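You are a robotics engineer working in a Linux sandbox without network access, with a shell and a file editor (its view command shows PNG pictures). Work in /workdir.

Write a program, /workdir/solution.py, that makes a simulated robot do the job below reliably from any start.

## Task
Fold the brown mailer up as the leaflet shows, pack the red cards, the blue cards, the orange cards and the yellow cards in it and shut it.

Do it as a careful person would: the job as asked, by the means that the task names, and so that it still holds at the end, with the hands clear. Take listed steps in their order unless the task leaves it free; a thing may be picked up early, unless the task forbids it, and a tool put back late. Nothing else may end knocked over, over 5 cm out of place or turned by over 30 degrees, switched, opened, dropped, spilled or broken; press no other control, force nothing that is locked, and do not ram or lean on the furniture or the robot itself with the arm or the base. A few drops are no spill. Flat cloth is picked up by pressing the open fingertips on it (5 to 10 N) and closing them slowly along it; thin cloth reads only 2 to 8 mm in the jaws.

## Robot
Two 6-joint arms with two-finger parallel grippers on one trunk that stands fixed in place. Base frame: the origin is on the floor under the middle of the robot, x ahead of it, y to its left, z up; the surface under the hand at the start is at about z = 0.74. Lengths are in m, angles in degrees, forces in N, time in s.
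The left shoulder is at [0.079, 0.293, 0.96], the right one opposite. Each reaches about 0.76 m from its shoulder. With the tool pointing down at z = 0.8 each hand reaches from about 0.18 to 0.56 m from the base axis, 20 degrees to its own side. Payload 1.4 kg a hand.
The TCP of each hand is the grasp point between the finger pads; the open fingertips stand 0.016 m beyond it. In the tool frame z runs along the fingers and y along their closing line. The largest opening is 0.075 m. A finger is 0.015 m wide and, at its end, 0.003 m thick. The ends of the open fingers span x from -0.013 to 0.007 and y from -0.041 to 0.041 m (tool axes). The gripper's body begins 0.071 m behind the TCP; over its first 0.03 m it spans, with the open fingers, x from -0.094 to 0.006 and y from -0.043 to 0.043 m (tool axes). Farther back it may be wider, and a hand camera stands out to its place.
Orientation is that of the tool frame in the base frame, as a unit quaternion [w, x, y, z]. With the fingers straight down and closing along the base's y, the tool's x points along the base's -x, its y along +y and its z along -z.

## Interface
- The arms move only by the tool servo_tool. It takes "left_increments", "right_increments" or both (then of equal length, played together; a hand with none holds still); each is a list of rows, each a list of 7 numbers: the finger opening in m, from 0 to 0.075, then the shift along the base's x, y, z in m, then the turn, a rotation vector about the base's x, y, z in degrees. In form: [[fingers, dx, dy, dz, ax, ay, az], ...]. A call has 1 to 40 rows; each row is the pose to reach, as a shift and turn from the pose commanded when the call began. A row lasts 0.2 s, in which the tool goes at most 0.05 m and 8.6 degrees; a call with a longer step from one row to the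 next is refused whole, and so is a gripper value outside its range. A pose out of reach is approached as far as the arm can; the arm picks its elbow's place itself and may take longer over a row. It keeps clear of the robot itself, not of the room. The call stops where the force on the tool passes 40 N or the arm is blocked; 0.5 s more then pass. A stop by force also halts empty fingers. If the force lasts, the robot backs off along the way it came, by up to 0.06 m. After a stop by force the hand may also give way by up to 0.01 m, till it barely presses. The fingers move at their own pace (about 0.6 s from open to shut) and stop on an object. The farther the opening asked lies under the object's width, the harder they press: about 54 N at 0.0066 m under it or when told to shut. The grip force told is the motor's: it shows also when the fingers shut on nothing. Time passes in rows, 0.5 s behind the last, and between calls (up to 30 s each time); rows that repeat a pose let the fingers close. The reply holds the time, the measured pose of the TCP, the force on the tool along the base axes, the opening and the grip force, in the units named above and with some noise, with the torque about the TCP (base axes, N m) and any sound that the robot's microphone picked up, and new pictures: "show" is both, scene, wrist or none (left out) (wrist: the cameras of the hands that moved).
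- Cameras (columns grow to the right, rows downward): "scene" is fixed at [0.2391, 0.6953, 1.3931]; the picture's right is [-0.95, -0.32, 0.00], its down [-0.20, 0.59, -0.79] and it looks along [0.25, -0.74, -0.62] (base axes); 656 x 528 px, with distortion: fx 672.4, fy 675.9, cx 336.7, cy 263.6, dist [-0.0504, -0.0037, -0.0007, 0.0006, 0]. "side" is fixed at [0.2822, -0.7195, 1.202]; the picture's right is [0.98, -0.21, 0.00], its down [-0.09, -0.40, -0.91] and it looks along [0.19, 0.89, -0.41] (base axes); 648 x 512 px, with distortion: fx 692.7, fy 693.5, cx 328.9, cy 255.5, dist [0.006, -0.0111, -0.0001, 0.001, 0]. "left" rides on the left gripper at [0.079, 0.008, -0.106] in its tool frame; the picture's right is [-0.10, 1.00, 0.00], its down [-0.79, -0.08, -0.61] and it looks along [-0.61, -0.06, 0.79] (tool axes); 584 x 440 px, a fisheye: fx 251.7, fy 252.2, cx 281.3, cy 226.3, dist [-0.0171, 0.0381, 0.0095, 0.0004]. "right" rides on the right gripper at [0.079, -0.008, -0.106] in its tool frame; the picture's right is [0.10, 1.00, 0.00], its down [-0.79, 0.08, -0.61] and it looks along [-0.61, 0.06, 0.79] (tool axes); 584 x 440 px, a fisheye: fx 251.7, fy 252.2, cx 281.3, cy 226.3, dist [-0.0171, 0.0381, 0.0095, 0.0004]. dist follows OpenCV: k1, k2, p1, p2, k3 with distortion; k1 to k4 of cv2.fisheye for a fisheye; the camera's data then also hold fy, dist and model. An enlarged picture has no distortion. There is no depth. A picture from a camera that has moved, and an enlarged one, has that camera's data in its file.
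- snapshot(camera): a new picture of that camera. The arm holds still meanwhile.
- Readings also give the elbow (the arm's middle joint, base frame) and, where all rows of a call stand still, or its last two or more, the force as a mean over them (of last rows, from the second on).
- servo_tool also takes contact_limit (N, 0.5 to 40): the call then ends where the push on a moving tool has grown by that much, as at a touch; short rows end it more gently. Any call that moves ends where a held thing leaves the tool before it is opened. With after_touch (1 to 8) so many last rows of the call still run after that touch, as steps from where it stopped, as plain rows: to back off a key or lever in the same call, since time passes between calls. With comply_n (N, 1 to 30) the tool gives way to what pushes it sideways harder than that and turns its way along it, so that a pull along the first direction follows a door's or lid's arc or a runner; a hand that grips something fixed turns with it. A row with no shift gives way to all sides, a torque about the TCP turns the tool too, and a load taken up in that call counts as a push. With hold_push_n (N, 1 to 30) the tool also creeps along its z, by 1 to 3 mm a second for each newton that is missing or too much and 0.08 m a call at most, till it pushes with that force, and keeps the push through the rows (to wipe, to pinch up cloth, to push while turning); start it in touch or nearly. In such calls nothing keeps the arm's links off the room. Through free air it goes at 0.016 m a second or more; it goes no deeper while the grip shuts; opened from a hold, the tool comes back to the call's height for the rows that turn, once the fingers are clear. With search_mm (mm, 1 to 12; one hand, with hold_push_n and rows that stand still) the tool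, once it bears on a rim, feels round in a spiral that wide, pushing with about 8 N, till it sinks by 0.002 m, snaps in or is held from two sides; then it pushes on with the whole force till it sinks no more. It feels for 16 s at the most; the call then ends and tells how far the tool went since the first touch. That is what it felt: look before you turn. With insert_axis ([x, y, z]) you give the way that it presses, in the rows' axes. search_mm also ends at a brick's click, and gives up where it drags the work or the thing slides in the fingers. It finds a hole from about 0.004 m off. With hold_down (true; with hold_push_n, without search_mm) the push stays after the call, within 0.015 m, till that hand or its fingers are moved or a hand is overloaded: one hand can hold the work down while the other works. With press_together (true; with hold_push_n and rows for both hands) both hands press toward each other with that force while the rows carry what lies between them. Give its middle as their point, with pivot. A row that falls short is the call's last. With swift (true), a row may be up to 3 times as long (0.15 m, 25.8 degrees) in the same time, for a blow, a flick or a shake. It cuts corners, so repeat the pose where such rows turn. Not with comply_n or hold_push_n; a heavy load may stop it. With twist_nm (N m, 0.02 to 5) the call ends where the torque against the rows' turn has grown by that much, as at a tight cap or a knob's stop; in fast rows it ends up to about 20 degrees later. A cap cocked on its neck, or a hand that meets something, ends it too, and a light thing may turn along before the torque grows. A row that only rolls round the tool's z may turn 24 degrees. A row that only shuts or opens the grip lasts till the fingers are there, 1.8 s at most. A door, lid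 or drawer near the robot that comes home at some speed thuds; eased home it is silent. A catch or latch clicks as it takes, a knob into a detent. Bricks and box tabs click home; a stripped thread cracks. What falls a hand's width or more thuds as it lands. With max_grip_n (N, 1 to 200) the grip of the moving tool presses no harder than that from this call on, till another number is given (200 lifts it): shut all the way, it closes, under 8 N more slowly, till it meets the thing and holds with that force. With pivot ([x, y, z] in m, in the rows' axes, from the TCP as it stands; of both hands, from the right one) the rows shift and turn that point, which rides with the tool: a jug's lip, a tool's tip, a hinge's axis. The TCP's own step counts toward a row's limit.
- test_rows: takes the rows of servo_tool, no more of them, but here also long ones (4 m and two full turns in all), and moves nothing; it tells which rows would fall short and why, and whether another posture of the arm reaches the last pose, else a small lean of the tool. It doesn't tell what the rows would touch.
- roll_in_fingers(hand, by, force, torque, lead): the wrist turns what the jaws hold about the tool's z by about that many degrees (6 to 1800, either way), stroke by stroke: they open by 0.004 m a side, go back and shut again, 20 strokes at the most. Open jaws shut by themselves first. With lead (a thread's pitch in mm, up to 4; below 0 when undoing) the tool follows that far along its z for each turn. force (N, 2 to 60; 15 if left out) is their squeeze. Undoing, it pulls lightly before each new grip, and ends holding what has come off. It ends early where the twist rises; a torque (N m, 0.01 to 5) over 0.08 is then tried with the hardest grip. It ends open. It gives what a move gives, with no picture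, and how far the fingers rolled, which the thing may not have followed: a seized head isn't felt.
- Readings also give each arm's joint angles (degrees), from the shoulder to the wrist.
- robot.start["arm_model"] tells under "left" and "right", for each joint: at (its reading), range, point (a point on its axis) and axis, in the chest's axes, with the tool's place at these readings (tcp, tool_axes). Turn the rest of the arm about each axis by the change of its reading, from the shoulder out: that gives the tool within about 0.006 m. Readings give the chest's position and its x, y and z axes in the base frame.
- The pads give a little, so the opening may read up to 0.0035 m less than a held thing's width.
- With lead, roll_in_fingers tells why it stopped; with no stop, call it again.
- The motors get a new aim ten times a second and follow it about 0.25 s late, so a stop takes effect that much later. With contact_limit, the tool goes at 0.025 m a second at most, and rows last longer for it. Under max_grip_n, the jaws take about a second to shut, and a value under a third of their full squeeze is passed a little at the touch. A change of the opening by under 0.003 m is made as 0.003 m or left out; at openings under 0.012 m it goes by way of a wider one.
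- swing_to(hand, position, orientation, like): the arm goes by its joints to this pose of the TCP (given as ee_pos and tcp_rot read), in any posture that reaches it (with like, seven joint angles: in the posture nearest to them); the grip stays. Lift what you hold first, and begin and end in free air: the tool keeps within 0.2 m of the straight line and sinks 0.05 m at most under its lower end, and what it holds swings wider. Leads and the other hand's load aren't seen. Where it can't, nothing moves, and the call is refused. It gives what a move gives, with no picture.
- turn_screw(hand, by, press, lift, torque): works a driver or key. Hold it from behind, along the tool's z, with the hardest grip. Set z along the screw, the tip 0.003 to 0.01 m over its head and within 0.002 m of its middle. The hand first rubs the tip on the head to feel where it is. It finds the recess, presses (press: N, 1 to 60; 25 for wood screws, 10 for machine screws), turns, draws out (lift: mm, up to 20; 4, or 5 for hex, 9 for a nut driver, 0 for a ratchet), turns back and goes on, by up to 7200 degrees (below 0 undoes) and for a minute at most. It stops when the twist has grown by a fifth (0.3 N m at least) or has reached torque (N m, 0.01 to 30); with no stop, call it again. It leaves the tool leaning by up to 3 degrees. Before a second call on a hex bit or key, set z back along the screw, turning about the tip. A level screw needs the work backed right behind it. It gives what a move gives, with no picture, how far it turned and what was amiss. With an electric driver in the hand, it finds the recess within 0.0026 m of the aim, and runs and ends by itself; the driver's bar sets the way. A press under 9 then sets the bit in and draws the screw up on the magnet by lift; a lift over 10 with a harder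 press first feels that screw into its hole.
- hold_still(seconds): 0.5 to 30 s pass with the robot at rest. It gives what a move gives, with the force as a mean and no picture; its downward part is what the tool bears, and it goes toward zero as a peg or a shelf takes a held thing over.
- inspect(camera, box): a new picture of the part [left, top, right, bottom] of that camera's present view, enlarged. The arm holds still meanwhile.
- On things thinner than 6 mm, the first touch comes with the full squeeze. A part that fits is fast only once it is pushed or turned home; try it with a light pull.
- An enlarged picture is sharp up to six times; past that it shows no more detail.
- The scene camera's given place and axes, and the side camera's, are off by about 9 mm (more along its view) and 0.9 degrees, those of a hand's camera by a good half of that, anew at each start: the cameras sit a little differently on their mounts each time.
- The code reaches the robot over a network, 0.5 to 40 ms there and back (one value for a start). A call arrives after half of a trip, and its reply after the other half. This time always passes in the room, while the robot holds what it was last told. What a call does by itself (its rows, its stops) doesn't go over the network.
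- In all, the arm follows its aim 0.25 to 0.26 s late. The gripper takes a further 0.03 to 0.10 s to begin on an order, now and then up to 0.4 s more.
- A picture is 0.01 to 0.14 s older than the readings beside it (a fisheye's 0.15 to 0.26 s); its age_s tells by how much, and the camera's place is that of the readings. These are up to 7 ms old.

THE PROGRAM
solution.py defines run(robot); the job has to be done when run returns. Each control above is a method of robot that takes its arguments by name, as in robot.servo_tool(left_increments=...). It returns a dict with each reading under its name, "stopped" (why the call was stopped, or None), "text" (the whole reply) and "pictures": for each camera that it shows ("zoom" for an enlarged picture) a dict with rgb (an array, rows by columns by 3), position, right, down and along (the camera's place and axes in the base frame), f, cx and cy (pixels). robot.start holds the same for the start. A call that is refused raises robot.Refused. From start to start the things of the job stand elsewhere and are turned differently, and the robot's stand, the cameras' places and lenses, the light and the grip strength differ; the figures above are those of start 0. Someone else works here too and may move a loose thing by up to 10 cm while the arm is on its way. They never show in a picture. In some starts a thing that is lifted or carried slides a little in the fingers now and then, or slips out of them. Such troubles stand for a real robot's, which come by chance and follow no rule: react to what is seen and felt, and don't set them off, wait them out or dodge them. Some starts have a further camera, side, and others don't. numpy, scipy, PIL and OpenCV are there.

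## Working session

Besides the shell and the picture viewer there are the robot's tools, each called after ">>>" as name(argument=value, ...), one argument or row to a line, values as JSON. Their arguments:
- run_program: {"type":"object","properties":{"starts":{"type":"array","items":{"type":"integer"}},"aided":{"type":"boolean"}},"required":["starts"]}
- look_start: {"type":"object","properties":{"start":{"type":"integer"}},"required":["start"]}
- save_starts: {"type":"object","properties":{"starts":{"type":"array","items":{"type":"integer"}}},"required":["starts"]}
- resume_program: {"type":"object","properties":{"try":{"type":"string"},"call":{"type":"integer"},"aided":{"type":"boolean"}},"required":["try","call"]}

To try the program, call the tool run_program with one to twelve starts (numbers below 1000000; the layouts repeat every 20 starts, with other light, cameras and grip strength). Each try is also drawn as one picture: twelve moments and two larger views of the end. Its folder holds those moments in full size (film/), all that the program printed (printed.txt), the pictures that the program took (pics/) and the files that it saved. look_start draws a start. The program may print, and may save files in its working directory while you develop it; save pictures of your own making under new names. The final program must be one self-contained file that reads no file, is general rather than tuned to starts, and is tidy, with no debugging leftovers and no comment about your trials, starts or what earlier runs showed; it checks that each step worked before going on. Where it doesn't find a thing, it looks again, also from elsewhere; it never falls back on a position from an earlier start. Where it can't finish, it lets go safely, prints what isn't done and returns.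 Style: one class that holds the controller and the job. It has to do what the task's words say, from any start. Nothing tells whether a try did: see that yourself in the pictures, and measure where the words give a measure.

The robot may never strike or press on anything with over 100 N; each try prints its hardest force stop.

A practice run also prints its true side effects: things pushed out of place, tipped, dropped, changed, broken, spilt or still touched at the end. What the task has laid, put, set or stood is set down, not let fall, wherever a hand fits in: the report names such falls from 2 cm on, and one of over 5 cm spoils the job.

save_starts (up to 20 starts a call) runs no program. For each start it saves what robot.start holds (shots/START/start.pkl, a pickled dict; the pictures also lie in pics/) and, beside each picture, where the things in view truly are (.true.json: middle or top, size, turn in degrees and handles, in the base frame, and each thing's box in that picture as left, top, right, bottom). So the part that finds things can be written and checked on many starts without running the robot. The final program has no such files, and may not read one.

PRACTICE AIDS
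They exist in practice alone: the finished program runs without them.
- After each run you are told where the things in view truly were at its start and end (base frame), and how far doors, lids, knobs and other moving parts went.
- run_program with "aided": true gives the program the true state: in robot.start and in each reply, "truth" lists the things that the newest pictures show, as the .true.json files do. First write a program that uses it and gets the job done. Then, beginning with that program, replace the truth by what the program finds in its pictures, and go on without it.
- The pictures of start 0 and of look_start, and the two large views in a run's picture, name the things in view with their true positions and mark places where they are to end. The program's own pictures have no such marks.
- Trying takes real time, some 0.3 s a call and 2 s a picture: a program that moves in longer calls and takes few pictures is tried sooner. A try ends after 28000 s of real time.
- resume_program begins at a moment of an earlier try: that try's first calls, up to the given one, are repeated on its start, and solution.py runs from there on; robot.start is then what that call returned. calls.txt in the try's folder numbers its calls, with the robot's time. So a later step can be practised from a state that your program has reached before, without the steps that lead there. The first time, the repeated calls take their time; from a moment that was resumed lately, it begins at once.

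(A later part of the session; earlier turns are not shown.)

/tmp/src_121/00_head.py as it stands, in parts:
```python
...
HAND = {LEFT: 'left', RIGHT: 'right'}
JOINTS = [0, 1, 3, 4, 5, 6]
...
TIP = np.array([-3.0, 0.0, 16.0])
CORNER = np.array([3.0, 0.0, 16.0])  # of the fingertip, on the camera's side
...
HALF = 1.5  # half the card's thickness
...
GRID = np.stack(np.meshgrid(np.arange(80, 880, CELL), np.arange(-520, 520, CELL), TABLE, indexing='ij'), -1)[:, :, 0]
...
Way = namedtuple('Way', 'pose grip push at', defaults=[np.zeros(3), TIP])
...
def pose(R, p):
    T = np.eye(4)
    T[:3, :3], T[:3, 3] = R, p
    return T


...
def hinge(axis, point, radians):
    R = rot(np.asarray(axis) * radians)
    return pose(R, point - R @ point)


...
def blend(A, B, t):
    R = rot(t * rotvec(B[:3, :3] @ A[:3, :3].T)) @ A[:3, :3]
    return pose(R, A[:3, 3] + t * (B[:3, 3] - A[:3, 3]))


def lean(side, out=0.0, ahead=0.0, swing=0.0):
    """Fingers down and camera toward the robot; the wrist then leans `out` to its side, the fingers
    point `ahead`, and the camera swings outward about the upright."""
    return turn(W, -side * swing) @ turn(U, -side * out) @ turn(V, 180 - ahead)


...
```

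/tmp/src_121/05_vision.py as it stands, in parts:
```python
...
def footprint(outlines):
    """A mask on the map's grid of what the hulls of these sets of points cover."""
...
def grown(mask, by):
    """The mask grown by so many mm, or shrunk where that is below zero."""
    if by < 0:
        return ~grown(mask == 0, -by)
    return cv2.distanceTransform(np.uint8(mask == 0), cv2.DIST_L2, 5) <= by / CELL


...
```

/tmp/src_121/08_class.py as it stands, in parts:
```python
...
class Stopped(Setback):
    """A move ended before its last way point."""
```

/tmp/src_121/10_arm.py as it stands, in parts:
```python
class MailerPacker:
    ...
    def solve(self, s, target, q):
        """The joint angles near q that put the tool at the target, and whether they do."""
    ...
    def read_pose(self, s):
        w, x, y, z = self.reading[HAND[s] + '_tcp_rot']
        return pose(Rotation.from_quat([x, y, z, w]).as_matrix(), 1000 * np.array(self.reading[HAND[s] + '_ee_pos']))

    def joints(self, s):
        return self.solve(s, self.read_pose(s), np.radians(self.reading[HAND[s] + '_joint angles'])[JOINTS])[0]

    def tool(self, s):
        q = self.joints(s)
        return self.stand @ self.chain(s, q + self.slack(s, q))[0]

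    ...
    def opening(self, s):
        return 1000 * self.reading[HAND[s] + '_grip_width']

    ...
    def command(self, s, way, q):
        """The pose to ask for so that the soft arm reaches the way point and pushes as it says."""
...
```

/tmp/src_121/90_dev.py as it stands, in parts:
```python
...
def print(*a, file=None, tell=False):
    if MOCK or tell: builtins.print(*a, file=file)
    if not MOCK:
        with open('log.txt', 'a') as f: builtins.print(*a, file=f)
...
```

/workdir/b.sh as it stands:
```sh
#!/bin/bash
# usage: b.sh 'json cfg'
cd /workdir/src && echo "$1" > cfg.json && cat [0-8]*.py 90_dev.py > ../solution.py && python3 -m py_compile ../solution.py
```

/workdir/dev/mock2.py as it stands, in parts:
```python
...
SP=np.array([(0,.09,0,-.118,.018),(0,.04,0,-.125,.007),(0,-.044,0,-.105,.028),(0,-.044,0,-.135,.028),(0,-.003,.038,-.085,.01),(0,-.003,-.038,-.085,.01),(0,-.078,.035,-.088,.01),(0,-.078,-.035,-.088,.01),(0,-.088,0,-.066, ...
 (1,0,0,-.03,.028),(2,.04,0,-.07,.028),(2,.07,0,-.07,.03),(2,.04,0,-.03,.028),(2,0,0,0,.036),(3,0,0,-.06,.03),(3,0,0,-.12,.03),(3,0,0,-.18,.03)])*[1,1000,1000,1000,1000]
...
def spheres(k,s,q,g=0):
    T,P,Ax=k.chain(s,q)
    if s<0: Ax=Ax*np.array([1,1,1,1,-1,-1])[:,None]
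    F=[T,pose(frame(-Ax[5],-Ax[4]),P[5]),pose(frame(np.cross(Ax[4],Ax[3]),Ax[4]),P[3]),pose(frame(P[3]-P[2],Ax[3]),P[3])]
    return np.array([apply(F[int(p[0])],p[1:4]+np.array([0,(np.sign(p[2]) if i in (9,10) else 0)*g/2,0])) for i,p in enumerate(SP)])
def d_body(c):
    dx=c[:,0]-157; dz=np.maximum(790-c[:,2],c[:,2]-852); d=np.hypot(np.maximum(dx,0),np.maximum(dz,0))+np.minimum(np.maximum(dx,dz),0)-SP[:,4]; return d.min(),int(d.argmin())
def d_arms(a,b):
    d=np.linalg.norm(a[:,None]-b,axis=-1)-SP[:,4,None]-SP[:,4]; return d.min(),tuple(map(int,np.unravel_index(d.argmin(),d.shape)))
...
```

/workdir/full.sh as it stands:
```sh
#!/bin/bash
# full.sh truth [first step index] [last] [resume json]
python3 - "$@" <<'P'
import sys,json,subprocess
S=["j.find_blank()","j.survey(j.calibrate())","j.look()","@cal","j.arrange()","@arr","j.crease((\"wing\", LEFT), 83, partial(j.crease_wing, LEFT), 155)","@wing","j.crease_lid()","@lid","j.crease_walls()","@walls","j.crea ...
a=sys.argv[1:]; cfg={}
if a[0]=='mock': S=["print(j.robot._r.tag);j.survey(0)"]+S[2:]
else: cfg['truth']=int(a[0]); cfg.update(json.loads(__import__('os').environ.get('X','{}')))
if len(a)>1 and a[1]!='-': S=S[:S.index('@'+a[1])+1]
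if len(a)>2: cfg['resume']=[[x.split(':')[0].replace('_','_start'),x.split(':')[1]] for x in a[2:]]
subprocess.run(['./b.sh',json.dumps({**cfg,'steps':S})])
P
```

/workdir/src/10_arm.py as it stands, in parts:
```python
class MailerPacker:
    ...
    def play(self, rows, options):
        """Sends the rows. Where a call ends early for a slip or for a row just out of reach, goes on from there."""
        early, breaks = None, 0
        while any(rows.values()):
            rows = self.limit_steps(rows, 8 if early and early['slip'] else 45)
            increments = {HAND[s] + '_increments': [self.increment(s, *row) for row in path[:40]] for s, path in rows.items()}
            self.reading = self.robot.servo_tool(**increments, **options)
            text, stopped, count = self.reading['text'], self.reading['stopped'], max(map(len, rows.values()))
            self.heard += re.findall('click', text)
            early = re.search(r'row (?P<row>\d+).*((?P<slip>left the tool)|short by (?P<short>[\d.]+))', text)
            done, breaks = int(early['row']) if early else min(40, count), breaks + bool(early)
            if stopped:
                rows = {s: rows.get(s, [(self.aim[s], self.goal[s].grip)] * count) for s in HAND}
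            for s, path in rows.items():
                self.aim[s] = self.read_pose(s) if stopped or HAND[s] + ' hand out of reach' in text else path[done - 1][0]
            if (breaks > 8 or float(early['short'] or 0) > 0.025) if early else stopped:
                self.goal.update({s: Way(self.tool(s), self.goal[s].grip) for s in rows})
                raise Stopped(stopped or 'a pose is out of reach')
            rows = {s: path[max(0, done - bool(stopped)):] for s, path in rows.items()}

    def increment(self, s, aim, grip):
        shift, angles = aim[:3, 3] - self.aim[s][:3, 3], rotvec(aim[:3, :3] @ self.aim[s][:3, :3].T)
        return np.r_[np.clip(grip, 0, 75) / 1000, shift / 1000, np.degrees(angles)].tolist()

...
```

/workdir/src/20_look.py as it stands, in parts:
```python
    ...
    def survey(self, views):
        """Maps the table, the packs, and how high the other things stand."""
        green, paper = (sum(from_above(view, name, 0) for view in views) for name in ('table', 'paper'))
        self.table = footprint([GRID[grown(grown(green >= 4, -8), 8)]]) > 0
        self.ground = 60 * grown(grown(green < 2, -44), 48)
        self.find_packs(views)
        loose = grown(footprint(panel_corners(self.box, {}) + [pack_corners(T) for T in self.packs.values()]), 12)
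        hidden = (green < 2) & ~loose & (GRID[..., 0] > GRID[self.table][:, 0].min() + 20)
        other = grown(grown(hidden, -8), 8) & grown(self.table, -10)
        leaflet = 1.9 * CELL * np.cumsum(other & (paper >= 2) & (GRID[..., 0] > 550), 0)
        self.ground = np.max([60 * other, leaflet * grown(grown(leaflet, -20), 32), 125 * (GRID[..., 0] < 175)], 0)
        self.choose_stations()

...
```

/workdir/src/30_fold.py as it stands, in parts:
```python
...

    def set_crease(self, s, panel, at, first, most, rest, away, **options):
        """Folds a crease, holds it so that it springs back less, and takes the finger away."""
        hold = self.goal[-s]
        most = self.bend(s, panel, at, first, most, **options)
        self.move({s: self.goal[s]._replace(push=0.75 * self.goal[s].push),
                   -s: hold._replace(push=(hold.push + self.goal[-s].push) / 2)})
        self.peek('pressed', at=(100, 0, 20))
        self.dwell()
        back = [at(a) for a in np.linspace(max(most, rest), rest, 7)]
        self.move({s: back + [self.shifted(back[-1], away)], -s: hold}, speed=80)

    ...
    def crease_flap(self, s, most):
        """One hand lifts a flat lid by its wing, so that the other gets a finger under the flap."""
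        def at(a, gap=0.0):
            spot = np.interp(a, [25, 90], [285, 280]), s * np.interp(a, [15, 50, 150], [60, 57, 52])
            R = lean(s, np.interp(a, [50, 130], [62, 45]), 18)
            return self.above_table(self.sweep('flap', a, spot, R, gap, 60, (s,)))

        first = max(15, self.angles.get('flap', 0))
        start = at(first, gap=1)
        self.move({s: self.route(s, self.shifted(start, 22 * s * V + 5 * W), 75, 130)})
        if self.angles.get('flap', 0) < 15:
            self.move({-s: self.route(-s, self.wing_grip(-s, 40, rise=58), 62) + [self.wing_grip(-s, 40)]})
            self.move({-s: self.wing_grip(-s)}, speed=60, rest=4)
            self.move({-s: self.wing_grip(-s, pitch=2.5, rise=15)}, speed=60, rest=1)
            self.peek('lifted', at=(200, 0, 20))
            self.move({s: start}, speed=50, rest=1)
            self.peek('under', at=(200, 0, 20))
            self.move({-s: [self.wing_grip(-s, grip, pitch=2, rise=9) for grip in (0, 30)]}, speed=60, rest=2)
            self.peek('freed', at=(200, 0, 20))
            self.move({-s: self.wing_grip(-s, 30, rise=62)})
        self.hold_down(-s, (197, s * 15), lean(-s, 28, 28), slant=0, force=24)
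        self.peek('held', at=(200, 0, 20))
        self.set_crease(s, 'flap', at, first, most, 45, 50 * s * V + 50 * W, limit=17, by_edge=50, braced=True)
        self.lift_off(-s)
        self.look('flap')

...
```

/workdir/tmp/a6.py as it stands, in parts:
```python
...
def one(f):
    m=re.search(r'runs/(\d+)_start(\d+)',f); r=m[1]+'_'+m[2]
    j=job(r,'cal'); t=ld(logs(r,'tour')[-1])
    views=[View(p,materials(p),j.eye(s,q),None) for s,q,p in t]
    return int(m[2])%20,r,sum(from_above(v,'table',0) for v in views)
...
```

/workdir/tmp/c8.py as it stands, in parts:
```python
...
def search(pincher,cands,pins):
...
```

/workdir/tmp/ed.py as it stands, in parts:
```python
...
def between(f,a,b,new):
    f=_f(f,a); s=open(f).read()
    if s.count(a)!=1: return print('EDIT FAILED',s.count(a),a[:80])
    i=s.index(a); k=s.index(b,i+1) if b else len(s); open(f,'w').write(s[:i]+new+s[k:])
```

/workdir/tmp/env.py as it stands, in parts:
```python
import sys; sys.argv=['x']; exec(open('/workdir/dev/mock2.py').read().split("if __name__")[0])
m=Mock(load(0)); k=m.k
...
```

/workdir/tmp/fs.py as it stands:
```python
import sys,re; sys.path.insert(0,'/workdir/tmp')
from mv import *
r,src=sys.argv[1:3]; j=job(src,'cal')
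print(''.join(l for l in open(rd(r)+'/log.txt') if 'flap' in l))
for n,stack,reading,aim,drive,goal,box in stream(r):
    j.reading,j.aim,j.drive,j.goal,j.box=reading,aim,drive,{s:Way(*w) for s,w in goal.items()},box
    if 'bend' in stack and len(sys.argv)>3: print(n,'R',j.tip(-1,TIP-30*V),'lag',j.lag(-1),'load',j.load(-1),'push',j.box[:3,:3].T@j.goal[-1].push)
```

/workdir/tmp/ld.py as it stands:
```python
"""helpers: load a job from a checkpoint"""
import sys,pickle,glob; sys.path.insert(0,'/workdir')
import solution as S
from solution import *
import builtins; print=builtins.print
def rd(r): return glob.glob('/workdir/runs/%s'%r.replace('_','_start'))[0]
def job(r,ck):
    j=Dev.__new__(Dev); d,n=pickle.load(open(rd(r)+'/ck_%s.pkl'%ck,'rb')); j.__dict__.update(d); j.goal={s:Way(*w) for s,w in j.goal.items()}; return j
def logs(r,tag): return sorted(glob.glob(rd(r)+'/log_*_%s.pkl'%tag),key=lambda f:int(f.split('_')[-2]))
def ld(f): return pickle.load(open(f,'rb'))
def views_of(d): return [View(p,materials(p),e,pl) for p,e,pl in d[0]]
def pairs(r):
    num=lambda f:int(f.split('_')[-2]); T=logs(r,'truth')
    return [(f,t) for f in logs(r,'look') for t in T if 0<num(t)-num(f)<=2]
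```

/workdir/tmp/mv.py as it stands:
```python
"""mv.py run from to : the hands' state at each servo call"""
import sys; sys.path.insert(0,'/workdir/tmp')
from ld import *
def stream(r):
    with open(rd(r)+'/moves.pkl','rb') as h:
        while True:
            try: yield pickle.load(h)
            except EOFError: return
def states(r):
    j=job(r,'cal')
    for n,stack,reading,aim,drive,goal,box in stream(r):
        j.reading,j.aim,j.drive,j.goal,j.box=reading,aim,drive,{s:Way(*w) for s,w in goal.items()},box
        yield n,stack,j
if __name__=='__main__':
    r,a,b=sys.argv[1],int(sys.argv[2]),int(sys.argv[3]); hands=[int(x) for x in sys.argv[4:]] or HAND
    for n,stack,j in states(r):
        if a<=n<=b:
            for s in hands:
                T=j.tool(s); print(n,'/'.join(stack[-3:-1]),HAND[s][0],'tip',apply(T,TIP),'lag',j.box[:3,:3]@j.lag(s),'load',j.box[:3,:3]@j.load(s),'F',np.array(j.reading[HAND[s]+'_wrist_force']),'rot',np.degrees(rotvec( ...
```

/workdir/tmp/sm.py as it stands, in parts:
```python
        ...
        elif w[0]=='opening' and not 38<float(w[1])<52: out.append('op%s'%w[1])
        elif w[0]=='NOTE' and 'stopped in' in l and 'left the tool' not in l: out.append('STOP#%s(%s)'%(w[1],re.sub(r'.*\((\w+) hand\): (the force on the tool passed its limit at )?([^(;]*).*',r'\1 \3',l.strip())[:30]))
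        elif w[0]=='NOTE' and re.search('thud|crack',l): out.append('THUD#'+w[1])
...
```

```bash
cd /workdir && grep -H "NOTE" runs/1[012][0-9]_*/log.txt | grep -v "left the tool\|heard" | sed 's/the force on the tool passed its limit//; s/(the readings.*//; s/out of reach, approached as far as the arm can//' | cut -c1-190; grep -B3 -A3 "225 N" runs/1[012][0-9]_*/log.txt | cut -c1-160
```

```text
runs/100_start74/log.txt:NOTE 769 ['right hand : row 8 (row 8: the arm would meet the other arm; short by 0.01 m and 4.0 degrees)']
runs/100_start74/log.txt:NOTE 770 ['right hand : row 5 (row 5: the arm would meet the other arm; short by 0.009 m and 0.0 degrees)']
runs/100_start74/log.txt:NOTE 771 ['right hand : row 1 (row 1: the arm would meet the other arm; short by 0.01 m and 2.0 degrees)']
runs/100_start74/log.txt:NOTE 772 ['right hand : row 1 (row 1: the arm would meet the other arm; short by 0.009 m and 2.0 degrees)']
runs/100_start74/log.txt:NOTE 773 ['right hand : row 1 (row 1: the arm would meet the other arm; short by 0.01 m and 2.0 degrees)']
runs/100_start74/log.txt:NOTE 774 ['right hand : row 1 (row 1: the arm would meet the other arm; short by 0.009 m and 2.0 degrees)']
runs/100_start74/log.txt:NOTE 775 ['right hand : row 1 (row 1: the arm would meet the other arm; short by 0.009 m and 2.0 degrees)']
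runs/100_start77/log.txt:NOTE 253 ['stopped in row 10 (left hand):  at 40 N 
runs/100_start78/log.txt:NOTE 199 ['stopped in row 2 (left hand):  at 225 N 
runs/100_start97/log.txt:NOTE 567 ['stopped in row 10 (right hand):  at 40 N 
runs/102_start103/log.txt:NOTE 239 ['stopped in row 5 (right hand):  at 40 N 
runs/108_start1050/log.txt:NOTE 68 ['left hand : row 1 (row 1: the arm is stretched; short by 0.01 m and 2.0 degrees)']
runs/113_start209/log.txt:NOTE 311 ['stopped in row 3 (left hand):  at 40 N 
runs/113_start210/log.txt:NOTE 69 ['left hand : row 1 (row 1: the arm is stretched; short by 0.003 m and 0.0 degrees)']
runs/119_start212/log.txt:NOTE 682 ["right hand : row 10 (row 10: the arm can't take that pose from this posture; short by 0.02 m and 0.0 degrees)"]
runs/121_start232/log.txt:NOTE 137 ['left hand : row 1 (row 1: the arm would meet the other arm; short by 0.012 m and 2.0 degrees)']
runs/121_start232/log.txt:NOTE 138 ['stopped in row 3 (left hand):  at 48 N 
runs/100_start78/log.txt-#186 t275 held: flap 22 off [ 1. -0.] 0.4 tilt 0
runs/100_start78/log.txt-NOTE 197 ['stopped in row 1 (right hand): the held thing left the tool; the commanded pose is now the measured one']
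runs/100_start78/log.txt-  B flap 25/0.2(-1,-2) 31/1.1(-3,-2) 34/2.7(-5,-3) 37/4.7(-6,-3) 40/6.9(-7,-3) 46/9.0(-9,-2) 57/10.3(-9,-2) 72/11.0(-11,-2) 86/12.4(-14
runs/100_start78/log.txt:NOTE 199 ['stopped in row 2 (left hand): the force on the tool passed its limit at 225 N (the readings are from after the stop); the co
runs/100_start78/log.txt:STOPS 199 servo_tool ['stops so far: 1, the hardest at 225 N'] stopped in row 2 (left hand): the force on the tool passed its limit at 
runs/100_start78/log.txt:STOPPED stopped in row 2 (left hand): the force on the tool passed its limit at 225 N (the readings are from after the stop); the comma
runs/100_start78/log.txt-opening 0.0
runs/100_start78/log.txt-#207 look 0.66 at [221. -43.] -1 err [-0.5 -1.1] -0.0 wL 89(+2) flap 51 {flap wL}
runs/100_start78/log.txt-#222 look 0.73 at [281. -45.] -2 err [-0.6 -0.3] 0.1  {}
```

```bash
cd /workdir && python3 - <<'P'
import sys; sys.path.insert(0,'/workdir/tmp')
from mv import *
for r,s,a,b in (('108_1050',1,66,71),('113_210',1,67,72),('119_212',-1,680,688)):
    h={1:'left',-1:'right'}[s]; print(r)
    for n,stack,reading,aim,drive,goal,box in stream(r):
        if a<=n<=b: print(n,stack[-3:-1],np.array(reading[h+'_ee_pos'])*1000,reading[h+'_wrist_force'],'aim before',aim[s][:3,3],'goal',goal[s][0][:3,3])
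P
grep -A3 "NOTE 68 " runs/108_start1050/log.txt | cut -c1-100; grep -A3 "NOTE 69 " runs/113_start210/log.txt | cut -c1-100
```

```text
108_1050
66 ['pick', 'settle'] [550.4 -69.9 778.1] [3.3, -2.7, -1.5] aim before [544.6 -71.6 772. ] goal [557.5 -63.8 776.2]
67 ['shift_pack', 'pick'] [555.4 -76.3 769.1] [-1.4, 1.7, 1.1] aim before [551.2 -71.6 780.7] goal [557.5 -63.8 758.2]
68 ['pick', 'settle'] [555.4 -76.  771.2] [-1.7, 0.5, 1.4] aim before [556.1 -76.5 767.9] goal [557.5 -63.8 758.2]
69 ['pick', 'settle'] [551.2 -71.7 757.4] [-1.1, 0.9, 3.2] aim before [555.4 -76.  771.2] goal [557.5 -63.8 758.2]
70 ['pick', 'settle'] [547.2 -68.9 752.9] [3.2, -2.4, -0.6] aim before [551.4 -69.9 755.4] goal [557.5 -63.8 758.2]
71 ['pick', 'settle'] [551.  -74.2 760. ] [0.7, -0.6, 1.0] aim before [547.7 -69.7 754.7] goal [557.5 -63.8 758.2]
113_210
67 ['shift_pack', 'pick'] [549.5 -72.1 760. ] [0.7, 0.8, 2.4] aim before [547.7 -71.7 780.4] goal [556.5 -62.2 758.2]
68 ['pick', 'settle'] [550.6 -71.5 759.8] [1.4, -0.6, 1.3] aim before [547.2 -72.9 755.9] goal [556.5 -62.2 758.2]
69 ['pick', 'settle'] [551.6 -71.6 760.1] [-0.2, 0.2, 0.6] aim before [550.  -70.8 757.8] goal [556.5 -62.2 758.2]
70 ['pick', 'settle'] [550.3 -71.9 758.2] [-3.7, 2.3, 3.4] aim before [551.6 -71.6 760.1] goal [556.5 -62.2 758.2]
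71 ['pick', 'settle'] [550.7 -73.  760. ] [0.1, 0.4, 0.8] aim before [549.2 -71.9 756.1] goal [556.5 -62.2 758.2]
72 ['shift_pack', 'pick'] [551.1 -72.7 759.4] [5.2, -3.4, 0.1] aim before [552.2 -72.2 762.8] goal [556.5 -62.2 758.2]
119_212
680 ['look_inside', 'park'] [ 434.1 -264.8  903.1] [0.7, 0.2, 0.0] aim before [ 371.8 -108.5  914.5] goal [ 358.3 -110.4  903.2]
681 ['drag_pack', 'make_room'] [ 434.1 -264.3  903.1] [0.8, -0.7, -0.3] aim before [369.8 -82.4 911.9] goal [ 358.3 -110.4  903.2]
682 ['shift_pack', 'drag_pack'] [ 655.9 -308.3  906.8] [-4.6, 0.2, 0.3] aim before [369.8 -82.4 911.9] goal [ 637.4 -166.1  807.3]
683 ['shift_pack', 'drag_pack'] [ 653.3 -123.5  823.8] [-5.0, -1.9, -0.4] aim before [ 655.9 -308.3  906.8] goal [ 637.4 -166.1  807.3]
685 ['drag_pack', 'drag'] [ 668.1 -128.4  798.5] [-4.2, -0.6, 0.6] aim before [ 653.9 -125.5  824.9] goal [ 653.9 -170.6  782.5]
686 ['drag', 'settle'] [ 670.9 -127.9  802.6] [0.3, 1.0, 1.1] aim before [ 668.  -129.2  796.4] goal [ 653.9 -170.6  782.5]
687 ['drag_pack', 'drag'] [ 463.  -103.7  787.1] [3.1, 1.1, 5.7] aim before [ 669.4 -129.5  799.4] goal [ 451.5 -137.9  772.5]
688 ['drag_pack', 'drag'] [ 465.7 -105.9  818.4] [-0.2, -0.4, -1.3] aim before [ 421.3 -117.9  753.6] goal [ 451.5 -137.9  802.5]
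NOTE 68 ['left hand out of reach, approached as far as the arm can: row 1 (row 1: the arm is stretch
settle 8.8 5.2
settle 5.2 12.2
settle 12.2 3.2
NOTE 69 ['left hand out of reach, approached as far as the arm can: row 1 (row 1: the arm is stretch
settle 3.1 4.0
settle 4.0 2.4
grasp 74 [ 2.2 -0.1  0.8]
```

```bash
cd /workdir && python3 tmp/fs.py 121_232 121_232 v | awk '$1>=126 && $1<=139'; grep -h "B flap" runs/121_*/log.txt | cut -c1-220; cat tmp/mockall.sh; ls tmp/*.py | tr '\n' ' '
```

```text
130 R [289.3 -61.    1. ] lag [-2.3  0.6  2.3] load [-0.7 -0.5  0.7] push [0. 0. 0.]
131 R [289.3 -60.    2.2] lag [-1.9  0.1  1.2] load [-0.6 -0.6 -0.3] push [-0.5  0.5  1. ]
132 R [289.3 -58.9   3.1] lag [-1.3 -0.6  0.2] load [-1.4 -0.5  1.5] push [-1.4  1.3  2.4]
133 R [288.9 -58.1   3.1] lag [-0.7 -1.   0.3] load [-2.5 -0.   3. ] push [-2.4  2.   3.5]
134 R [288.6 -57.3   4.9] lag [-0.3 -1.4  0.9] load [-3.2  1.   3.9] push [-3.7  2.8  4.5]
135 R [286.8 -55.8   7.6] lag [ 1.2 -2.3  0.8] load [-4.5  1.5  4.7] push [-5.3  3.6  5.4]
136 R [283.  -54.6  13.4] lag [ 4.  -2.8 -1.2] load [-5.2  2.9  4.6] push [-7.1  4.3  5.8]
137 R [273.7 -53.2  19.4] lag [10.4 -3.2 -1.7] load [-5.   5.2  3.9] push [-8.9  4.7  5. ]
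138 R [279.1 -60.1  16.3] lag [-6.8  5.9 12.4] load [-9.3  4.8  4.9] push [-9.1  3.7  1. ]
  B flap 20/1.5(2,0) 26/2.9(1,0) 30/4.7(-0,0) 34/6.9(-1,1) 37/9.2(-2,1) 45/10.7(-3,1) 59/10.8(-5,1) 86/9.2(-13,0) 109/8.5(-15,0)
  B flap 19/1.5(0,-1) 25/2.9(0,-1) 29/4.6(-0,-1) 33/6.6(-2,-0) 37/8.7(-3,0) 44/10.3(-3,0) 54/11.5(-3,0) 76/10.5(-8,-1) 105/9.3(-13,1) 123/9.1(-6,2)
  B flap 19/1.4(-1,-1) 23/2.8(-1,-1) 28/4.3(-1,-1) 31/6.1(-2,-1) 35/8.2(-4,-0) 39/10.4(-4,0) 47/11.9(-4,1) 60/12.4(-5,1) 84/11.2(-12,-1) 115/9.4(-10,5)
  B flap 20/1.4(2,-0) 25/2.8(1,-0) 29/4.4(-0,-0) 32/6.4(-1,0) 36/8.8(-2,1) 41/11.0(-2,2) 53/11.7(-2,2) 75/10.4(-6,0) 102/9.3(-15,-1) 119/9.5(-14,-1)
  B flap 21/1.1(2,-1) 28/2.1(2,-1) 32/3.5(0,-1) 35/5.3(-2,-1) 37/7.4(-2,-1) 41/9.4(-3,-0) 49/10.6(-2,0) 59/11.3(-2,-0) 79/10.3(-3,-2) 107/8.4(-9,-3)
  B flap 19/1.8(4,-0) 23/3.6(3,0) 28/5.5(3,1) 32/7.8(1,1) 37/9.9(0,1) 46/11.3(1,2) 63/11.0(-1,2) 91/9.2(-10,1) 112/8.3(-11,1)
  B flap 19/1.4(0,-1) 25/2.8(-0,-0) 29/4.3(-1,-0) 33/6.2(-2,-0) 37/8.0(-3,0) 43/9.9(-4,1) 55/10.5(-4,1) 80/8.9(-10,-0) 106/8.1(-18,-2)
  B flap 17/1.7(3,-3) 19/3.3(2,-3) 23/4.8(2,-2) 26/6.5(2,-2) 29/8.3(0,-2) 33/9.9(0,-2) 41/10.8(-1,-2) 51/10.9(-2,-2) 69/10.0(-5,-4) 93/8.6(-10,-6) 114/7.6(-10,-3)
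  B flap 18/1.6(-0,-1) 21/3.1(-1,-1) 25/4.5(-1,-1) 28/6.3(-2,-1) 32/7.9(-3,-0) 38/9.6(-4,-0) 45/10.7(-5,-0) 56/11.3(-6,-1) 80/9.6(-11,-2) 106/8.5(-16,-2)
  B flap 41/1.2(1,0) 48/2.2(-0,1) 56/3.0(-2,0) 68/3.7(-6,-1) 79/4.8(-9,-1) 94/5.4(-12,-2) 109/5.8(-14,-3) 122/6.3(-12,-5)
  B flap 20/1.3(-0,0) 27/2.5(-0,0) 31/4.1(-2,-0) 35/6.1(-3,0) 40/8.2(-4,1) 49/9.7(-4,2) 62/10.1(-5,2) 88/8.9(-14,0) 110/8.6(-16,-0)
  B flap 19/1.6(0,0) 24/3.1(-0,1) 28/4.8(-1,1) 32/6.8(-1,1) 36/9.1(-3,1) 42/10.9(-4,2) 53/11.9(-4,2) 78/10.3(-11,1) 105/9.1(-16,3)
cd /workdir; export OMP_NUM_THREADS=1
python3 dev/mock2.py ${1:-0,1,2,3,4,5,6,7,8,9} -v > tmp/a.txt 2>&1 & python3 dev/mock2.py ${2:-10,11,12,13,14,15,16,17,18,19} -v > tmp/b.txt 2>&1; wait
python3 - <<'P'
import re,collections
T=open('/workdir/tmp/a.txt').read()+open('/workdir/tmp/b.txt').read(); G=collections.defaultdict(dict); story=[]
for l in T.split('\n'):
    if l.startswith('!!'):
        m=re.match(r"!! (\d+) call \d+ (\[.*?\]) (\{.*)",l); w=[x for x in eval(m[2]) if not x.startswith(('insist','attempt','<','crease:','bend'))]
        for k,v in eval(m[3]).items():
            key=(' '.join(w[-2:]),k,str(v[1][1:])[:44] if 'card' not in k else ''); G[key][m[1]]=min(v[0],G[key].get(m[1],99))
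    elif re.match(r'\d+$',l): story.append('\n'+l+':')
    elif l.startswith(('shift','drag')): story.append(l[0]+l.split()[1][0])
    elif l.startswith(('SETBACK','CRASH','left','Trace','  File')) or 'Error' in l: story.append('<'+l[:150]+'>')
print(' '.join(story).replace('\n','| '))
for k,v in sorted(G.items()):
    if 'park' not in k[0] or 'ik' not in k[1]: print(*k,' '.join('%s:%d'%x for x in v.items()) if len(v)<7 else '%d layouts, min %d'%(len(v),min(v.values())))
P
tmp/a1.py tmp/a2.py tmp/a3.py tmp/a4.py tmp/a5.py tmp/a6.py tmp/a7.py tmp/bench.py tmp/bl.py tmp/busy.py tmp/c1.py tmp/c10.py tmp/c11.py tmp/c2.py tmp/c3.py tmp/c4.py tmp/c5.py tmp/c6.py tmp/c7.py tmp/c8.py tmp/c9.py tmp/cal.py tmp/cs.py tmp/cs2.py tmp/cs3.py tmp/e1.py tmp/e2.py tmp/e3.py tmp/e4.py tmp/e5.py tmp/e6.py tmp/e7.py tmp/ears.py tmp/ed.py tmp/env.py tmp/evl.py tmp/f1.py tmp/f2.py tmp/fb.py tmp/fin.py tmp/final.py tmp/fl.py tmp/fp.py tmp/fp2.py tmp/fp3.py tmp/fs.py tmp/geo.py tmp/k1.py tmp/k2.py tmp/lay.py tmp/ld.py tmp/lf.py tmp/lf2.py tmp/li.py tmp/lint.py tmp/mont.py tmp/mv.py tmp/off.py tmp/old101.py tmp/ov.py tmp/pb.py tmp/pk.py tmp/plan.py tmp/pm.py tmp/rch.py tmp/rect.py tmp/rg.py tmp/rows.py tmp/sc.py tmp/sh.py tmp/sing.py tmp/sm.py tmp/sync.py tmp/t1.py tmp/t2.py tmp/t3.py tmp/t4.py tmp/v1.py tmp/v2.py tmp/v3.py tmp/v4.py tmp/v5.py tmp/v6.py tmp/v7.py tmp/w1.py tmp/w2.py tmp/w3.py tmp/w4.py tmp/w5.py tmp/w6.py tmp/w7.py tmp/w8.py tmp/w9.py tmp/why.py 
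```

```bash
cd /workdir && cat dev/mock2.py | cut -c1-260 | head -70; cat tmp/mv.py | head -20 | cut -c1-200
```

```text
"""usage: mock2.py start[,start..] [-v] ; dry-runs solution.py (dev build) without physics"""
import sys,io,contextlib,os,pickle,json
G={'__name__':'sol'}; exec(compile(open('/workdir/solution.py').read(),'solution.py','exec'),G); globals().update({k:v for k,v in G.items() if k!='__name__'})
G['DRIVE_GIVE'][:]=0; G['MOCK']=True
SP=np.array([(0,.09,0,-.118,.018),(0,.04,0,-.125,.007),(0,-.044,0,-.105,.028),(0,-.044,0,-.135,.028),(0,-.003,.038,-.085,.01),(0,-.003,-.038,-.085,.01),(0,-.078,.035,-.088,.01),(0,-.078,-.035,-.088,.01),(0,-.088,0,-.066,.01),(0,-.002,.02,-.06,.009),(0,-.002,-.
 (1,0,0,-.03,.028),(2,.04,0,-.07,.028),(2,.07,0,-.07,.03),(2,.04,0,-.03,.028),(2,0,0,0,.036),(3,0,0,-.06,.03),(3,0,0,-.12,.03),(3,0,0,-.18,.03)])*[1,1000,1000,1000,1000]
def frame(z,x):
    z=unit(z); x=np.asarray(x,float); x=unit(x-z*(x@z)); return np.stack([x,np.cross(z,x),z],1)
def spheres(k,s,q,g=0):
    T,P,Ax=k.chain(s,q)
    if s<0: Ax=Ax*np.array([1,1,1,1,-1,-1])[:,None]
    F=[T,pose(frame(-Ax[5],-Ax[4]),P[5]),pose(frame(np.cross(Ax[4],Ax[3]),Ax[4]),P[3]),pose(frame(P[3]-P[2],Ax[3]),P[3])]
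    return np.array([apply(F[int(p[0])],p[1:4]+np.array([0,(np.sign(p[2]) if i in (9,10) else 0)*g/2,0])) for i,p in enumerate(SP)])
def d_body(c):
    dx=c[:,0]-157; dz=np.maximum(790-c[:,2],c[:,2]-852); d=np.hypot(np.maximum(dx,0),np.maximum(dz,0))+np.minimum(np.maximum(dx,dz),0)-SP[:,4]; return d.min(),int(d.argmin())
def d_arms(a,b):
    d=np.linalg.norm(a[:,None]-b,axis=-1)-SP[:,4,None]-SP[:,4]; return d.min(),tuple(map(int,np.unravel_index(d.argmin(),d.shape)))
def d_table(c):
    d=c[:,2]-SP[:,4]-740; d[11:13]=1000; return d.min(),int(d.argmin())
import functools
@functools.lru_cache(200)
def hand_points(g):
    """points with radii, tool frame"""
    F=finger_points(g).reshape(4,-1,7,3)[:,::3].reshape(-1,3)
    B=np.array([(x,y,z) for x in np.linspace(-94,6,9) for y in np.linspace(-41,41,8) for z in (-64,-74,-84) if abs(y)>40 or x in(-94,6) or z==-64])
    R=np.array([(x,k*(g/2+23),-60) for x in np.linspace(-92,3,8) for k in (1,-1)])
    P=np.vstack([F,B,R]); P=np.c_[P,np.zeros(len(P))]
    return np.vstack([P,SP[[0,2,3,14],1:],[(x,0,-124,6) for x in range(0,90,10)],[(-44,0,z,30) for z in (-160,-185)]])
def poly_dist(outline,Q):
    a=outline; d=np.roll(outline,-1,0)-a; t=np.clip(((Q[:,None,:2]-a)*d).sum(-1)/((d*d).sum(-1)+1e-9),0,1)
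    e=np.linalg.norm(Q[:,None,:2]-a-t[...,None]*d,axis=-1).min(1); e[inside(outline,Q)]=0
    return np.hypot(e,Q[:,2])-1.5
def clearance(T,g,angles,skip=(),tipfree=0):
    H=hand_points(round(g)); H=H[H[:,2]<16-tipfree+.01]; P=apply(T,H[:,:3]); best=(99,None)
    for n,X in panel_poses(angles).items():
        if n is None or n in skip or abs(X[2,2]-1)<1e-3 and abs(X[2,3])<1: continue
        Q=apply(inv(X),P); near=np.abs(Q[:,2])-H[:,3]<best[0]
        if not near.any(): continue
        d=poly_dist(PANELS[n].outline,Q[near])-H[near,3]; i=d.argmin()
        if d[i]<best[0]: best=(d[i],(n,tuple(H[near][i,:3].round().astype(int).tolist())))
    return best
def d_panels(job,T,g): return clearance(inv(job.box)@T,g,job.angles)
def things(n):
    P=GRID[pickle.load(open('/workdir/tmp/maps/%d.pkl'%n,'rb'))['table']]; x=447+50*round((P[:,0].min()-120+4)/50); y=-290+50*round((P[:,1].max()-377)/50)
    return np.array([(x+a,y+b,6,794) for a,b in((-50,50),(50,50),(0,0),(-50,-50),(50,-50))]+[(x+a,y+b,20,770) for a,b in((-187,-42),(-259,-43),(-125,2),(-191,32),(-263,30))])
def d_things(C,T,g,c):
    H=hand_points(round(g)); P=np.vstack([apply(T,H[:,:3]),c]); r=np.r_[H[:,3],SP[:,4]]
    a=np.linalg.norm(P[:,None,:2]-C[:,:2],axis=-1)-C[:,2]; b=P[:,2,None]-C[:,3]; d=np.hypot(np.maximum(a,0),np.maximum(b,0))+np.minimum(np.maximum(a,b),0)-r[:,None]
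    i,k=np.unravel_index(d.argmin(),d.shape); return d.min(),('peg' if k<5 else 'roll',tuple(H[i,:3].round().astype(int).tolist()) if i<len(H) else int(i-len(H)))
SG=np.array([[1-2*((k>>i)&1) for i in range(6)] for k in range(32)])
def amp(k,s,q):
    T,P,A=k.chain(s,q); J=np.c_[np.cross(A,T[:3,3]-P)/1000,A]; M=np.linalg.inv(J)[:3]*(JOINT_LAG/SERVO_GIVE)
    return np.linalg.norm(SG@M.T,axis=1).max()
class Mock:
    class Refused(Exception): pass
    def __init__(m,start,tag=''):
        m.start=start; m.k=MailerPacker(m); m.q={s:m.k.joints(s) for s in HAND}; m.T={s:m.k.read_pose(s) for s in HAND}; m.cmd=dict(m.T); m.g={s:start[HAND[s]+'_grip_width'] for s in HAND}; m.t=0; m.n=0; m.tag=tag; m.bad=[]; m.held={}; m.C=things(tag)
    def reply(m):
        r=dict(stopped=None,text='t: 0',t=round(m.t,1),pictures=dict(m.start['pictures'],zoom=m.start['pictures']['scene']),truth=[])
        for s,h in HAND.items():
            T=m.T[s] if s not in m.held else m.held[s]; q=Rotation.from_matrix(T[:3,:3]).as_quat(); r[h+'_ee_pos']=(T[:3,3]/1000).tolist(); r[h+'_tcp_rot']=[q[3],*q[:3]]; r[h+'_wrist_force']=[0,0,0]; r[h+'_grip_width']=.066 if abs(m.g[s]-.02)<1e-6 else m.g[s];
            r[h+'_joint angles']=list(np.insert(np.degrees(m.q[s]),2,0))
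        return r
    def servo_tool(m,**kw):
        m.n+=1; R={s:kw[h+'_increments'] for s,h in HAND.items() if h+'_increments' in kw}; T0=dict(m.cmd); worst={}
        def note(k,v,x):
            if k not in worst or v<worst[k][0]: worst[k]=(round(float(v)),x)
        f=sys._getframe()
        while f and f.f_code.co_name!='move': f=f.f_back
        job,speed=(f.f_locals['self'],f.f_locals['speed']) if f else (None,0)
"""mv.py run from to : the hands' state at each servo call"""
import sys; sys.path.insert(0,'/workdir/tmp')
from ld import *
def stream(r):
    with open(rd(r)+'/moves.pkl','rb') as h:
        while True:
            try: yield pickle.load(h)
            except EOFError: return
def states(r):
    j=job(r,'cal')
    for n,stack,reading,aim,drive,goal,box in stream(r):
        j.reading,j.aim,j.drive,j.goal,j.box=reading,aim,drive,{s:Way(*w) for s,w in goal.items()},box
        yield n,stack,j
if __name__=='__main__':
    r,a,b=sys.argv[1],int(sys.argv[2]),int(sys.argv[3]); hands=[int(x) for x in sys.argv[4:]] or HAND
    for n,stack,j in states(r):
        if a<=n<=b:
            for s in hands:
                T=j.tool(s); print(n,'/'.join(stack[-3:-1]),HAND[s][0],'tip',apply(T,TIP),'lag',j.box[:3,:3]@j.lag(s),'load',j.box[:3,:3]@j.load(s),'F',np.array(j.reading[HAND[s]+'_wrist_force']),'rot
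```

```bash
cd /workdir && cat > tmp/arms.py <<'P'
"""arms.py run-prefix.. : least distance between the commanded arms, by step"""
import sys,glob,re; sys.path.insert(0,'/workdir/tmp')
from mv import *
src=open('/workdir/dev/mock2.py').read(); exec(src[src.index('SP='):src.index('def d_table')])
R={}; B={}
for pre in sys.argv[1:]:
  for f in sorted(glob.glob('/workdir/runs/%s_start*/moves.pkl'%pre)):
    m=re.search(r'runs/(\d+)_start(\d+)',f); r=m[1]+'_'+m[2]; last=None
    for n,stack,j in states(r):
        if last and min(j.goal[s].pose[2,3] for s in HAND)<890:
            c={s:spheres(j,s,j.solve(s,j.aim[s],np.radians(j.reading[HAND[s]+'_joint angles'])[JOINTS])[0],last[1][s]) for s in HAND}
            d,w=d_arms(c[1],c[-1]); k=last[0]
            if d<R.setdefault(k,{}).get(r,(999,))[0]: R[k][r]=(round(d),w,n-1)
            d,w=min(d_body(c[s]) for s in HAND)
            if d<B.setdefault(k,{}).get(r,(999,))[0]: B[k][r]=(round(d),w,n-1)
        last='/'.join([x for x in stack if x not in('move','bend','insist','attempt','crease','<lambda>','settle','set_crease')][:2]),{s:j.opening(s) for s in HAND}
for name,X in (('arms',R),('body',B)):
  for k,v in sorted(X.items(),key=lambda kv:min(kv[1].values())):
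    v=sorted((x,r) for r,x in v.items())
    if v[0][0][0]<22: print(name,k,' '.join('%d%s@%s:%d'%(x[0],str(x[1]).replace(' ',''),r,x[2]) for x,r in v[:3]),'median',v[len(v)//2][0][0])
P
python3 tmp/arms.py 121 113
```

```text
arms build_side/latch_side 4(7,9)@113_212:454 9(10,6)@121_224:507 16(10,6)@113_209:553 median 20
arms crease_flap 16(13,11)@121_232:137 35(7,11)@113_211:174 36(7,11)@121_230:180 median 54
arms build_sides/build_side 17(0,9)@113_212:494 23(10,6)@121_224:511 24(5,0)@113_211:504 median 29
body pinch_panel/pinch_up 1010@113_209:299 1210@121_220:305 1510@113_215:243 median 22
body crease_front_wall/pinch_panel 1010@113_209:310 1210@121_220:317 1410@113_215:257 median 21
body slide/catch_up 205@113_219:99 325@121_232:62 335@121_228:101 median 53
```

```bash
cd /workdir && python3 - <<'P'
import sys; sys.path.insert(0,'tmp'); from ed import *
sub('L',"self.table = footprint([GRID[grown(grown(green >= 4, -8), 8)]]) > 0","self.table = footprint([GRID[grown(grown(green >= 7, -8), 12)]]) > 0")
between('A',"            done, breaks = int(early","            rows = {s: path[max(0, done",'''            done, breaks = int(early['row']) if early else min(40, count), breaks + bool(early)
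            short = 1000 * float(early['short'] or 0) if early else 0
            if stopped:
                rows = {s: rows.get(s, [(self.aim[s], self.goal[s].grip)] * count) for s in HAND}
            for s, path in rows.items():
                missed = HAND[s] + ' hand out of reach' in text
                self.aim[s] = self.read_pose(s) if stopped else self.approached(s, path[:done], short) if missed else path[done - 1][0]
            if (breaks > 8 or short > 25) if early else stopped:
                self.goal.update({s: Way(self.tool(s), self.goal[s].grip) for s in rows})
                raise Stopped(stopped or 'a pose is out of reach')
''')
sub('A',"    def increment(self, s, aim, grip):",'''    def approached(self, s, rows, short):
        """The arm's aim where the last row fell short: a hand that pushes on something still aims beyond where it is."""
        before, asked = ([self.aim[s]] + [T for T, _ in rows])[-2:]
        if np.linalg.norm((asked - self.read_pose(s))[:3, 3]) < short + 15:
            return self.read_pose(s)
        return blend(asked, before, short / max(short, np.linalg.norm((asked - before)[:3, 3]), 1))

    def increment(self, s, aim, grip):''')
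P
cat > tmp/a8.py <<'P'
import sys; sys.path.insert(0,'/workdir/tmp')
from mv import *
src=open('/workdir/dev/mock2.py').read(); exec(src[src.index('SP='):src.index('def d_table')])
for r,N in (('121_232',137),('113_211',174),('121_230',180)):
  for n,stack,j in states(r):
    if n==N:
        for out,ahead in ((28,28),(34,24),(34,28),(28,20),(28,34),(34,16)):
            w=j.way([197,-15,HALF],lean(1,out,ahead),0,CORNER)._replace(push=j.goal[1].push)
            c={}
            for s,way in ((1,w),(-1,j.goal[-1])):
                T,_=j.command(s,way,j.joints(s)); c[s]=spheres(j,s,j.solve(s,T,j.joints(s))[0],way.grip)
            print(r,out,ahead,d_arms(c[1],c[-1]))
P
./full.sh 0; python3 tmp/a8.py
```

```text
121_232 28 28 (np.float64(28.94040739118408), (17, 11))
121_232 34 24 (np.float64(37.88704464193633), (17, 11))
121_232 34 28 (np.float64(41.935565210068006), (17, 11))
121_232 28 20 (np.float64(21.197996703981858), (17, 11))
121_232 28 34 (np.float64(40.36135492237919), (17, 11))
121_232 34 16 (np.float64(39.42694264193845), (17, 11))
113_211 28 28 (np.float64(35.4489759972831), (7, 11))
113_211 34 24 (np.float64(44.0148260213522), (7, 11))
113_211 34 28 (np.float64(50.07769931720297), (7, 11))
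113_211 28 20 (np.float64(24.92397018934816), (7, 11))
113_211 28 34 (np.float64(50.517925224387525), (7, 11))
113_211 34 16 (np.float64(39.908156117032306), (7, 11))
121_230 28 28 (np.float64(36.038876323131966), (7, 11))
121_230 34 24 (np.float64(45.900796814024545), (7, 11))
121_230 34 28 (np.float64(52.02447883619243), (7, 11))
121_230 28 20 (np.float64(25.816127752745132), (7, 11))
121_230 28 34 (np.float64(52.094011081972596), (7, 11))
121_230 34 16 (np.float64(41.10515268713582), (7, 11))
```

```bash
cd /workdir && cat > tmp/a8.py <<'P'
import sys; sys.path.insert(0,'/workdir/tmp')
from mv import *
src=open('/workdir/dev/mock2.py').read(); exec(src[src.index('SP='):src.index('def d_table')])
for r in ('121_232','113_211','121_230','121_223','121_236','121_225'):
  res={}
  for n,stack,j in states(r):
    if 'crease_flap' in stack and 'bend' in stack:
        for key in ((28,28,0),(31,29,0),(28,28,6),(31,29,4)):
            out,ahead,less=key
            w=j.way([197,-15,HALF],lean(1,out,ahead),0,CORNER)._replace(push=j.goal[1].push)
            g=j.goal[-1]; g=g._replace(pose=g.pose@hinge(V,TIP,np.radians(less)))
            c={}; q={}
            for s,way in ((1,w),(-1,g)):
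                T,_=j.command(s,way,j.joints(s)); q[s]=j.solve(s,T,j.joints(s))[0]; c[s]=spheres(j,s,q[s],way.grip)
            d=np.linalg.norm(c[1][:,None]-c[-1],axis=-1)-SP[:,4,None]-SP[:,4]
            m=[np.degrees(np.minimum(q[s]-j.arm[s]['range'][:,0],j.arm[s]['range'][:,1]-q[s])).min() for s in HAND]
            res.setdefault(key,[]).append([d[:11].min(),d[11:].min(),*m])
  print(r,*[str(k)+str(np.min(v,0).round()) for k,v in res.items()])
  if r=='121_232': print(np.round(res[28,28,0])[:9,:2].T)
P
python3 tmp/a8.py
```

```text
121_232 (28, 28, 0)[40. 29. 57. 33.] (31, 29, 0)[51. 38. 55. 33.] (28, 28, 6)[42. 34. 58. 28.] (31, 29, 4)[53. 40. 55. 30.]
[[157. 150. 138. 126. 111.  94.  75.  53.  40.]
 [122. 111.  98.  85.  70.  53.  37.  29.  46.]]
113_211 (28, 28, 0)[35. 59. 58. 38.] (31, 29, 0)[46. 70. 55. 38.] (28, 28, 6)[39. 63. 58. 33.] (31, 29, 4)[48. 72. 55. 35.]
121_230 (28, 28, 0)[36. 58. 55. 31.] (31, 29, 0)[49. 65. 52. 31.] (28, 28, 6)[41. 61. 55. 26.] (31, 29, 4)[52. 66. 52. 28.]
121_223 (28, 28, 0)[68. 62. 55. 20.] (31, 29, 0)[80. 72. 57. 20.] (28, 28, 6)[74. 64. 55. 17.] (31, 29, 4)[83. 73. 57. 19.]
121_236 (28, 28, 0)[63. 52. 57. 22.] (31, 29, 0)[77. 61. 58. 22.] (28, 28, 6)[73. 52. 57. 20.] (31, 29, 4)[82. 62. 58. 21.]
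121_225 (28, 28, 0)[58. 52. 60. 25.] (31, 29, 0)[69. 61. 61. 25.] (28, 28, 6)[63. 55. 60. 21.] (31, 29, 4)[72. 64. 61. 23.]
```

```bash
cd /workdir && python3 - <<'P'
import sys; sys.path.insert(0,'tmp'); from ed import *
sub('F',"lean(-s, 28, 28), slant=0, force=24)","lean(-s, 31, 29), slant=0, force=24)")
sub('A',"""                missed = HAND[s] + ' hand out of reach' in text
                self.aim[s] = self.read_pose(s) if stopped else self.approached(s, path[:done], short) if missed else path[done - 1][0]
""","""                aim = self.approached(s, path[:done], short) if HAND[s] + ' hand out of reach' in text else path[done - 1][0]
                self.aim[s] = self.read_pose(s) if stopped else aim
""")
P
./full.sh 0; python3 tmp/sm.py 121 | sed 's/.*|lid=[0-9]*|//; s/<WARN moved [^>]*>//g; s/settle([^)]*)//g' | cut -c1-330; rm -rf /tmp/src_122; cp -r src /tmp/src_122
```

```text
 back75 front13 front22 front83 iL14 iR13 |walls=381| feL95 beL95 feR92 beR94 |ears=487| front86 lid-75 |side1=530| lid-74 |side2=564| Pr  . Pb . Po  . Py . |packed=654| lid4 lid4 lid28 lid90 |end=727|
 back74 front11 front20 front82 iL14 iR13 |walls=337| feL92 beL92 feR97 beR92 |ears=451| front84 lid-73 |side1=500| lid-73 |side2=532| Pr . Pb .  Po(MOVED -46 1)  . Py . |packed=620| lid5 lid5 lid26 lid89 |end=704|
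 . back73 front10 front20 front88 iL11 iR12 |walls=354| feL88 beL89 feR93 beR96 |ears=464| front84 lid-73 |side1=508| lid-72 |side2=544| Pr  . Pb . Po . Py . |packed=638| lid4  lid3 lid32 lid89 |end=721|
 back73  front15 front24 front88 iL14 iR13 |walls=333| feL89 beL93 feR92 beR92 |ears=458| front87 lid-74 |side1=498| lid-73 |side2=527| Pr  . Pb   . shift:o Po . Po  . Py . |packed=638| lid5 lid5 lid26 lid90 |end=714|
 back73 front10 front18 front86 iL12 iR13 |walls=335| feL88 beL93 feR93 beR95 |ears=443|   front88  lid-73 |side1=486| lid-73 |side2=517| Pr  . Pb . drag:o . Po  . Py . |packed=621| lid5 lid5 lid26 lid88 |end=698|
 back73 front12 front21 front84 iL13 iR1 iR13 |walls=343| feL91 beL92 feR93 beR97 |ears=455| front86 lid-75 |side1=496| lid-74 |side2=530| Pr  . Pb . Po . Py . |packed=620| lid4 lid4 lid27 lid91 |end=693|
 back74 front12 front22 front80 iL14 iR14 |walls=320| feL93 beL91 feR94 beR94 |ears=429| front87 lid-75 |side1=474| lid-74 |side2=506| Pr   . shift:b Pb . Pb . Po . Py . |packed=621| lid4 lid3 lid24 lid90 |end=694|
 back74 front11 front20 front78 iL15 iR13 |walls=324| feL93 beL96 feR92 beR94 |ears=441| front84 lid-75 |side1=481| lid-74 |side2=514| Pr  . Pb . Po . Py . |packed=604| lid5 lid5 lid26 lid89 |end=683|
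 back73 front12 front21 front84 iL13 iR12 |walls=335| feL91 beL88 feR95 beR90 |ears=449| front88 lid-75 |side1=488| lid-74 |side2=521| Pr  . Pb . Po  . Py  . |packed=616| lid3 lid3 lid27 lid91 |end=693|
 . back2 . back7 . back9 . back9 <SETBACK 338 j.crease_walls() a crease does not stay folded>
 back73 front15 front23 front84 iL13 iR14 |walls=334| feL89 beL91 feR92 beR95 |ears=450| front89  lid-74 |side1=494| lid-73 |side2=523| drag:r . Pr  . Pb . Po  . drag:y . Py op0.0 <WARN lay flat yellow [ 453.2 -223.4  749. ] [ 0.  0. 10.] #629> . Py  . |packed=658| lid4 lid3 lid26 lid90 |end=739|
 back74 front12 front22 front83 iL15 iR15 |walls=339| feL89 beL95 feR92 beR94 |ears=448| front87 lid-74 |side1=488| lid-73 |side2=525| Pr  . Pb . drag:o . Po . Py . |packed=623| lid5 lid5 lid33 lid89 |end=696|
```

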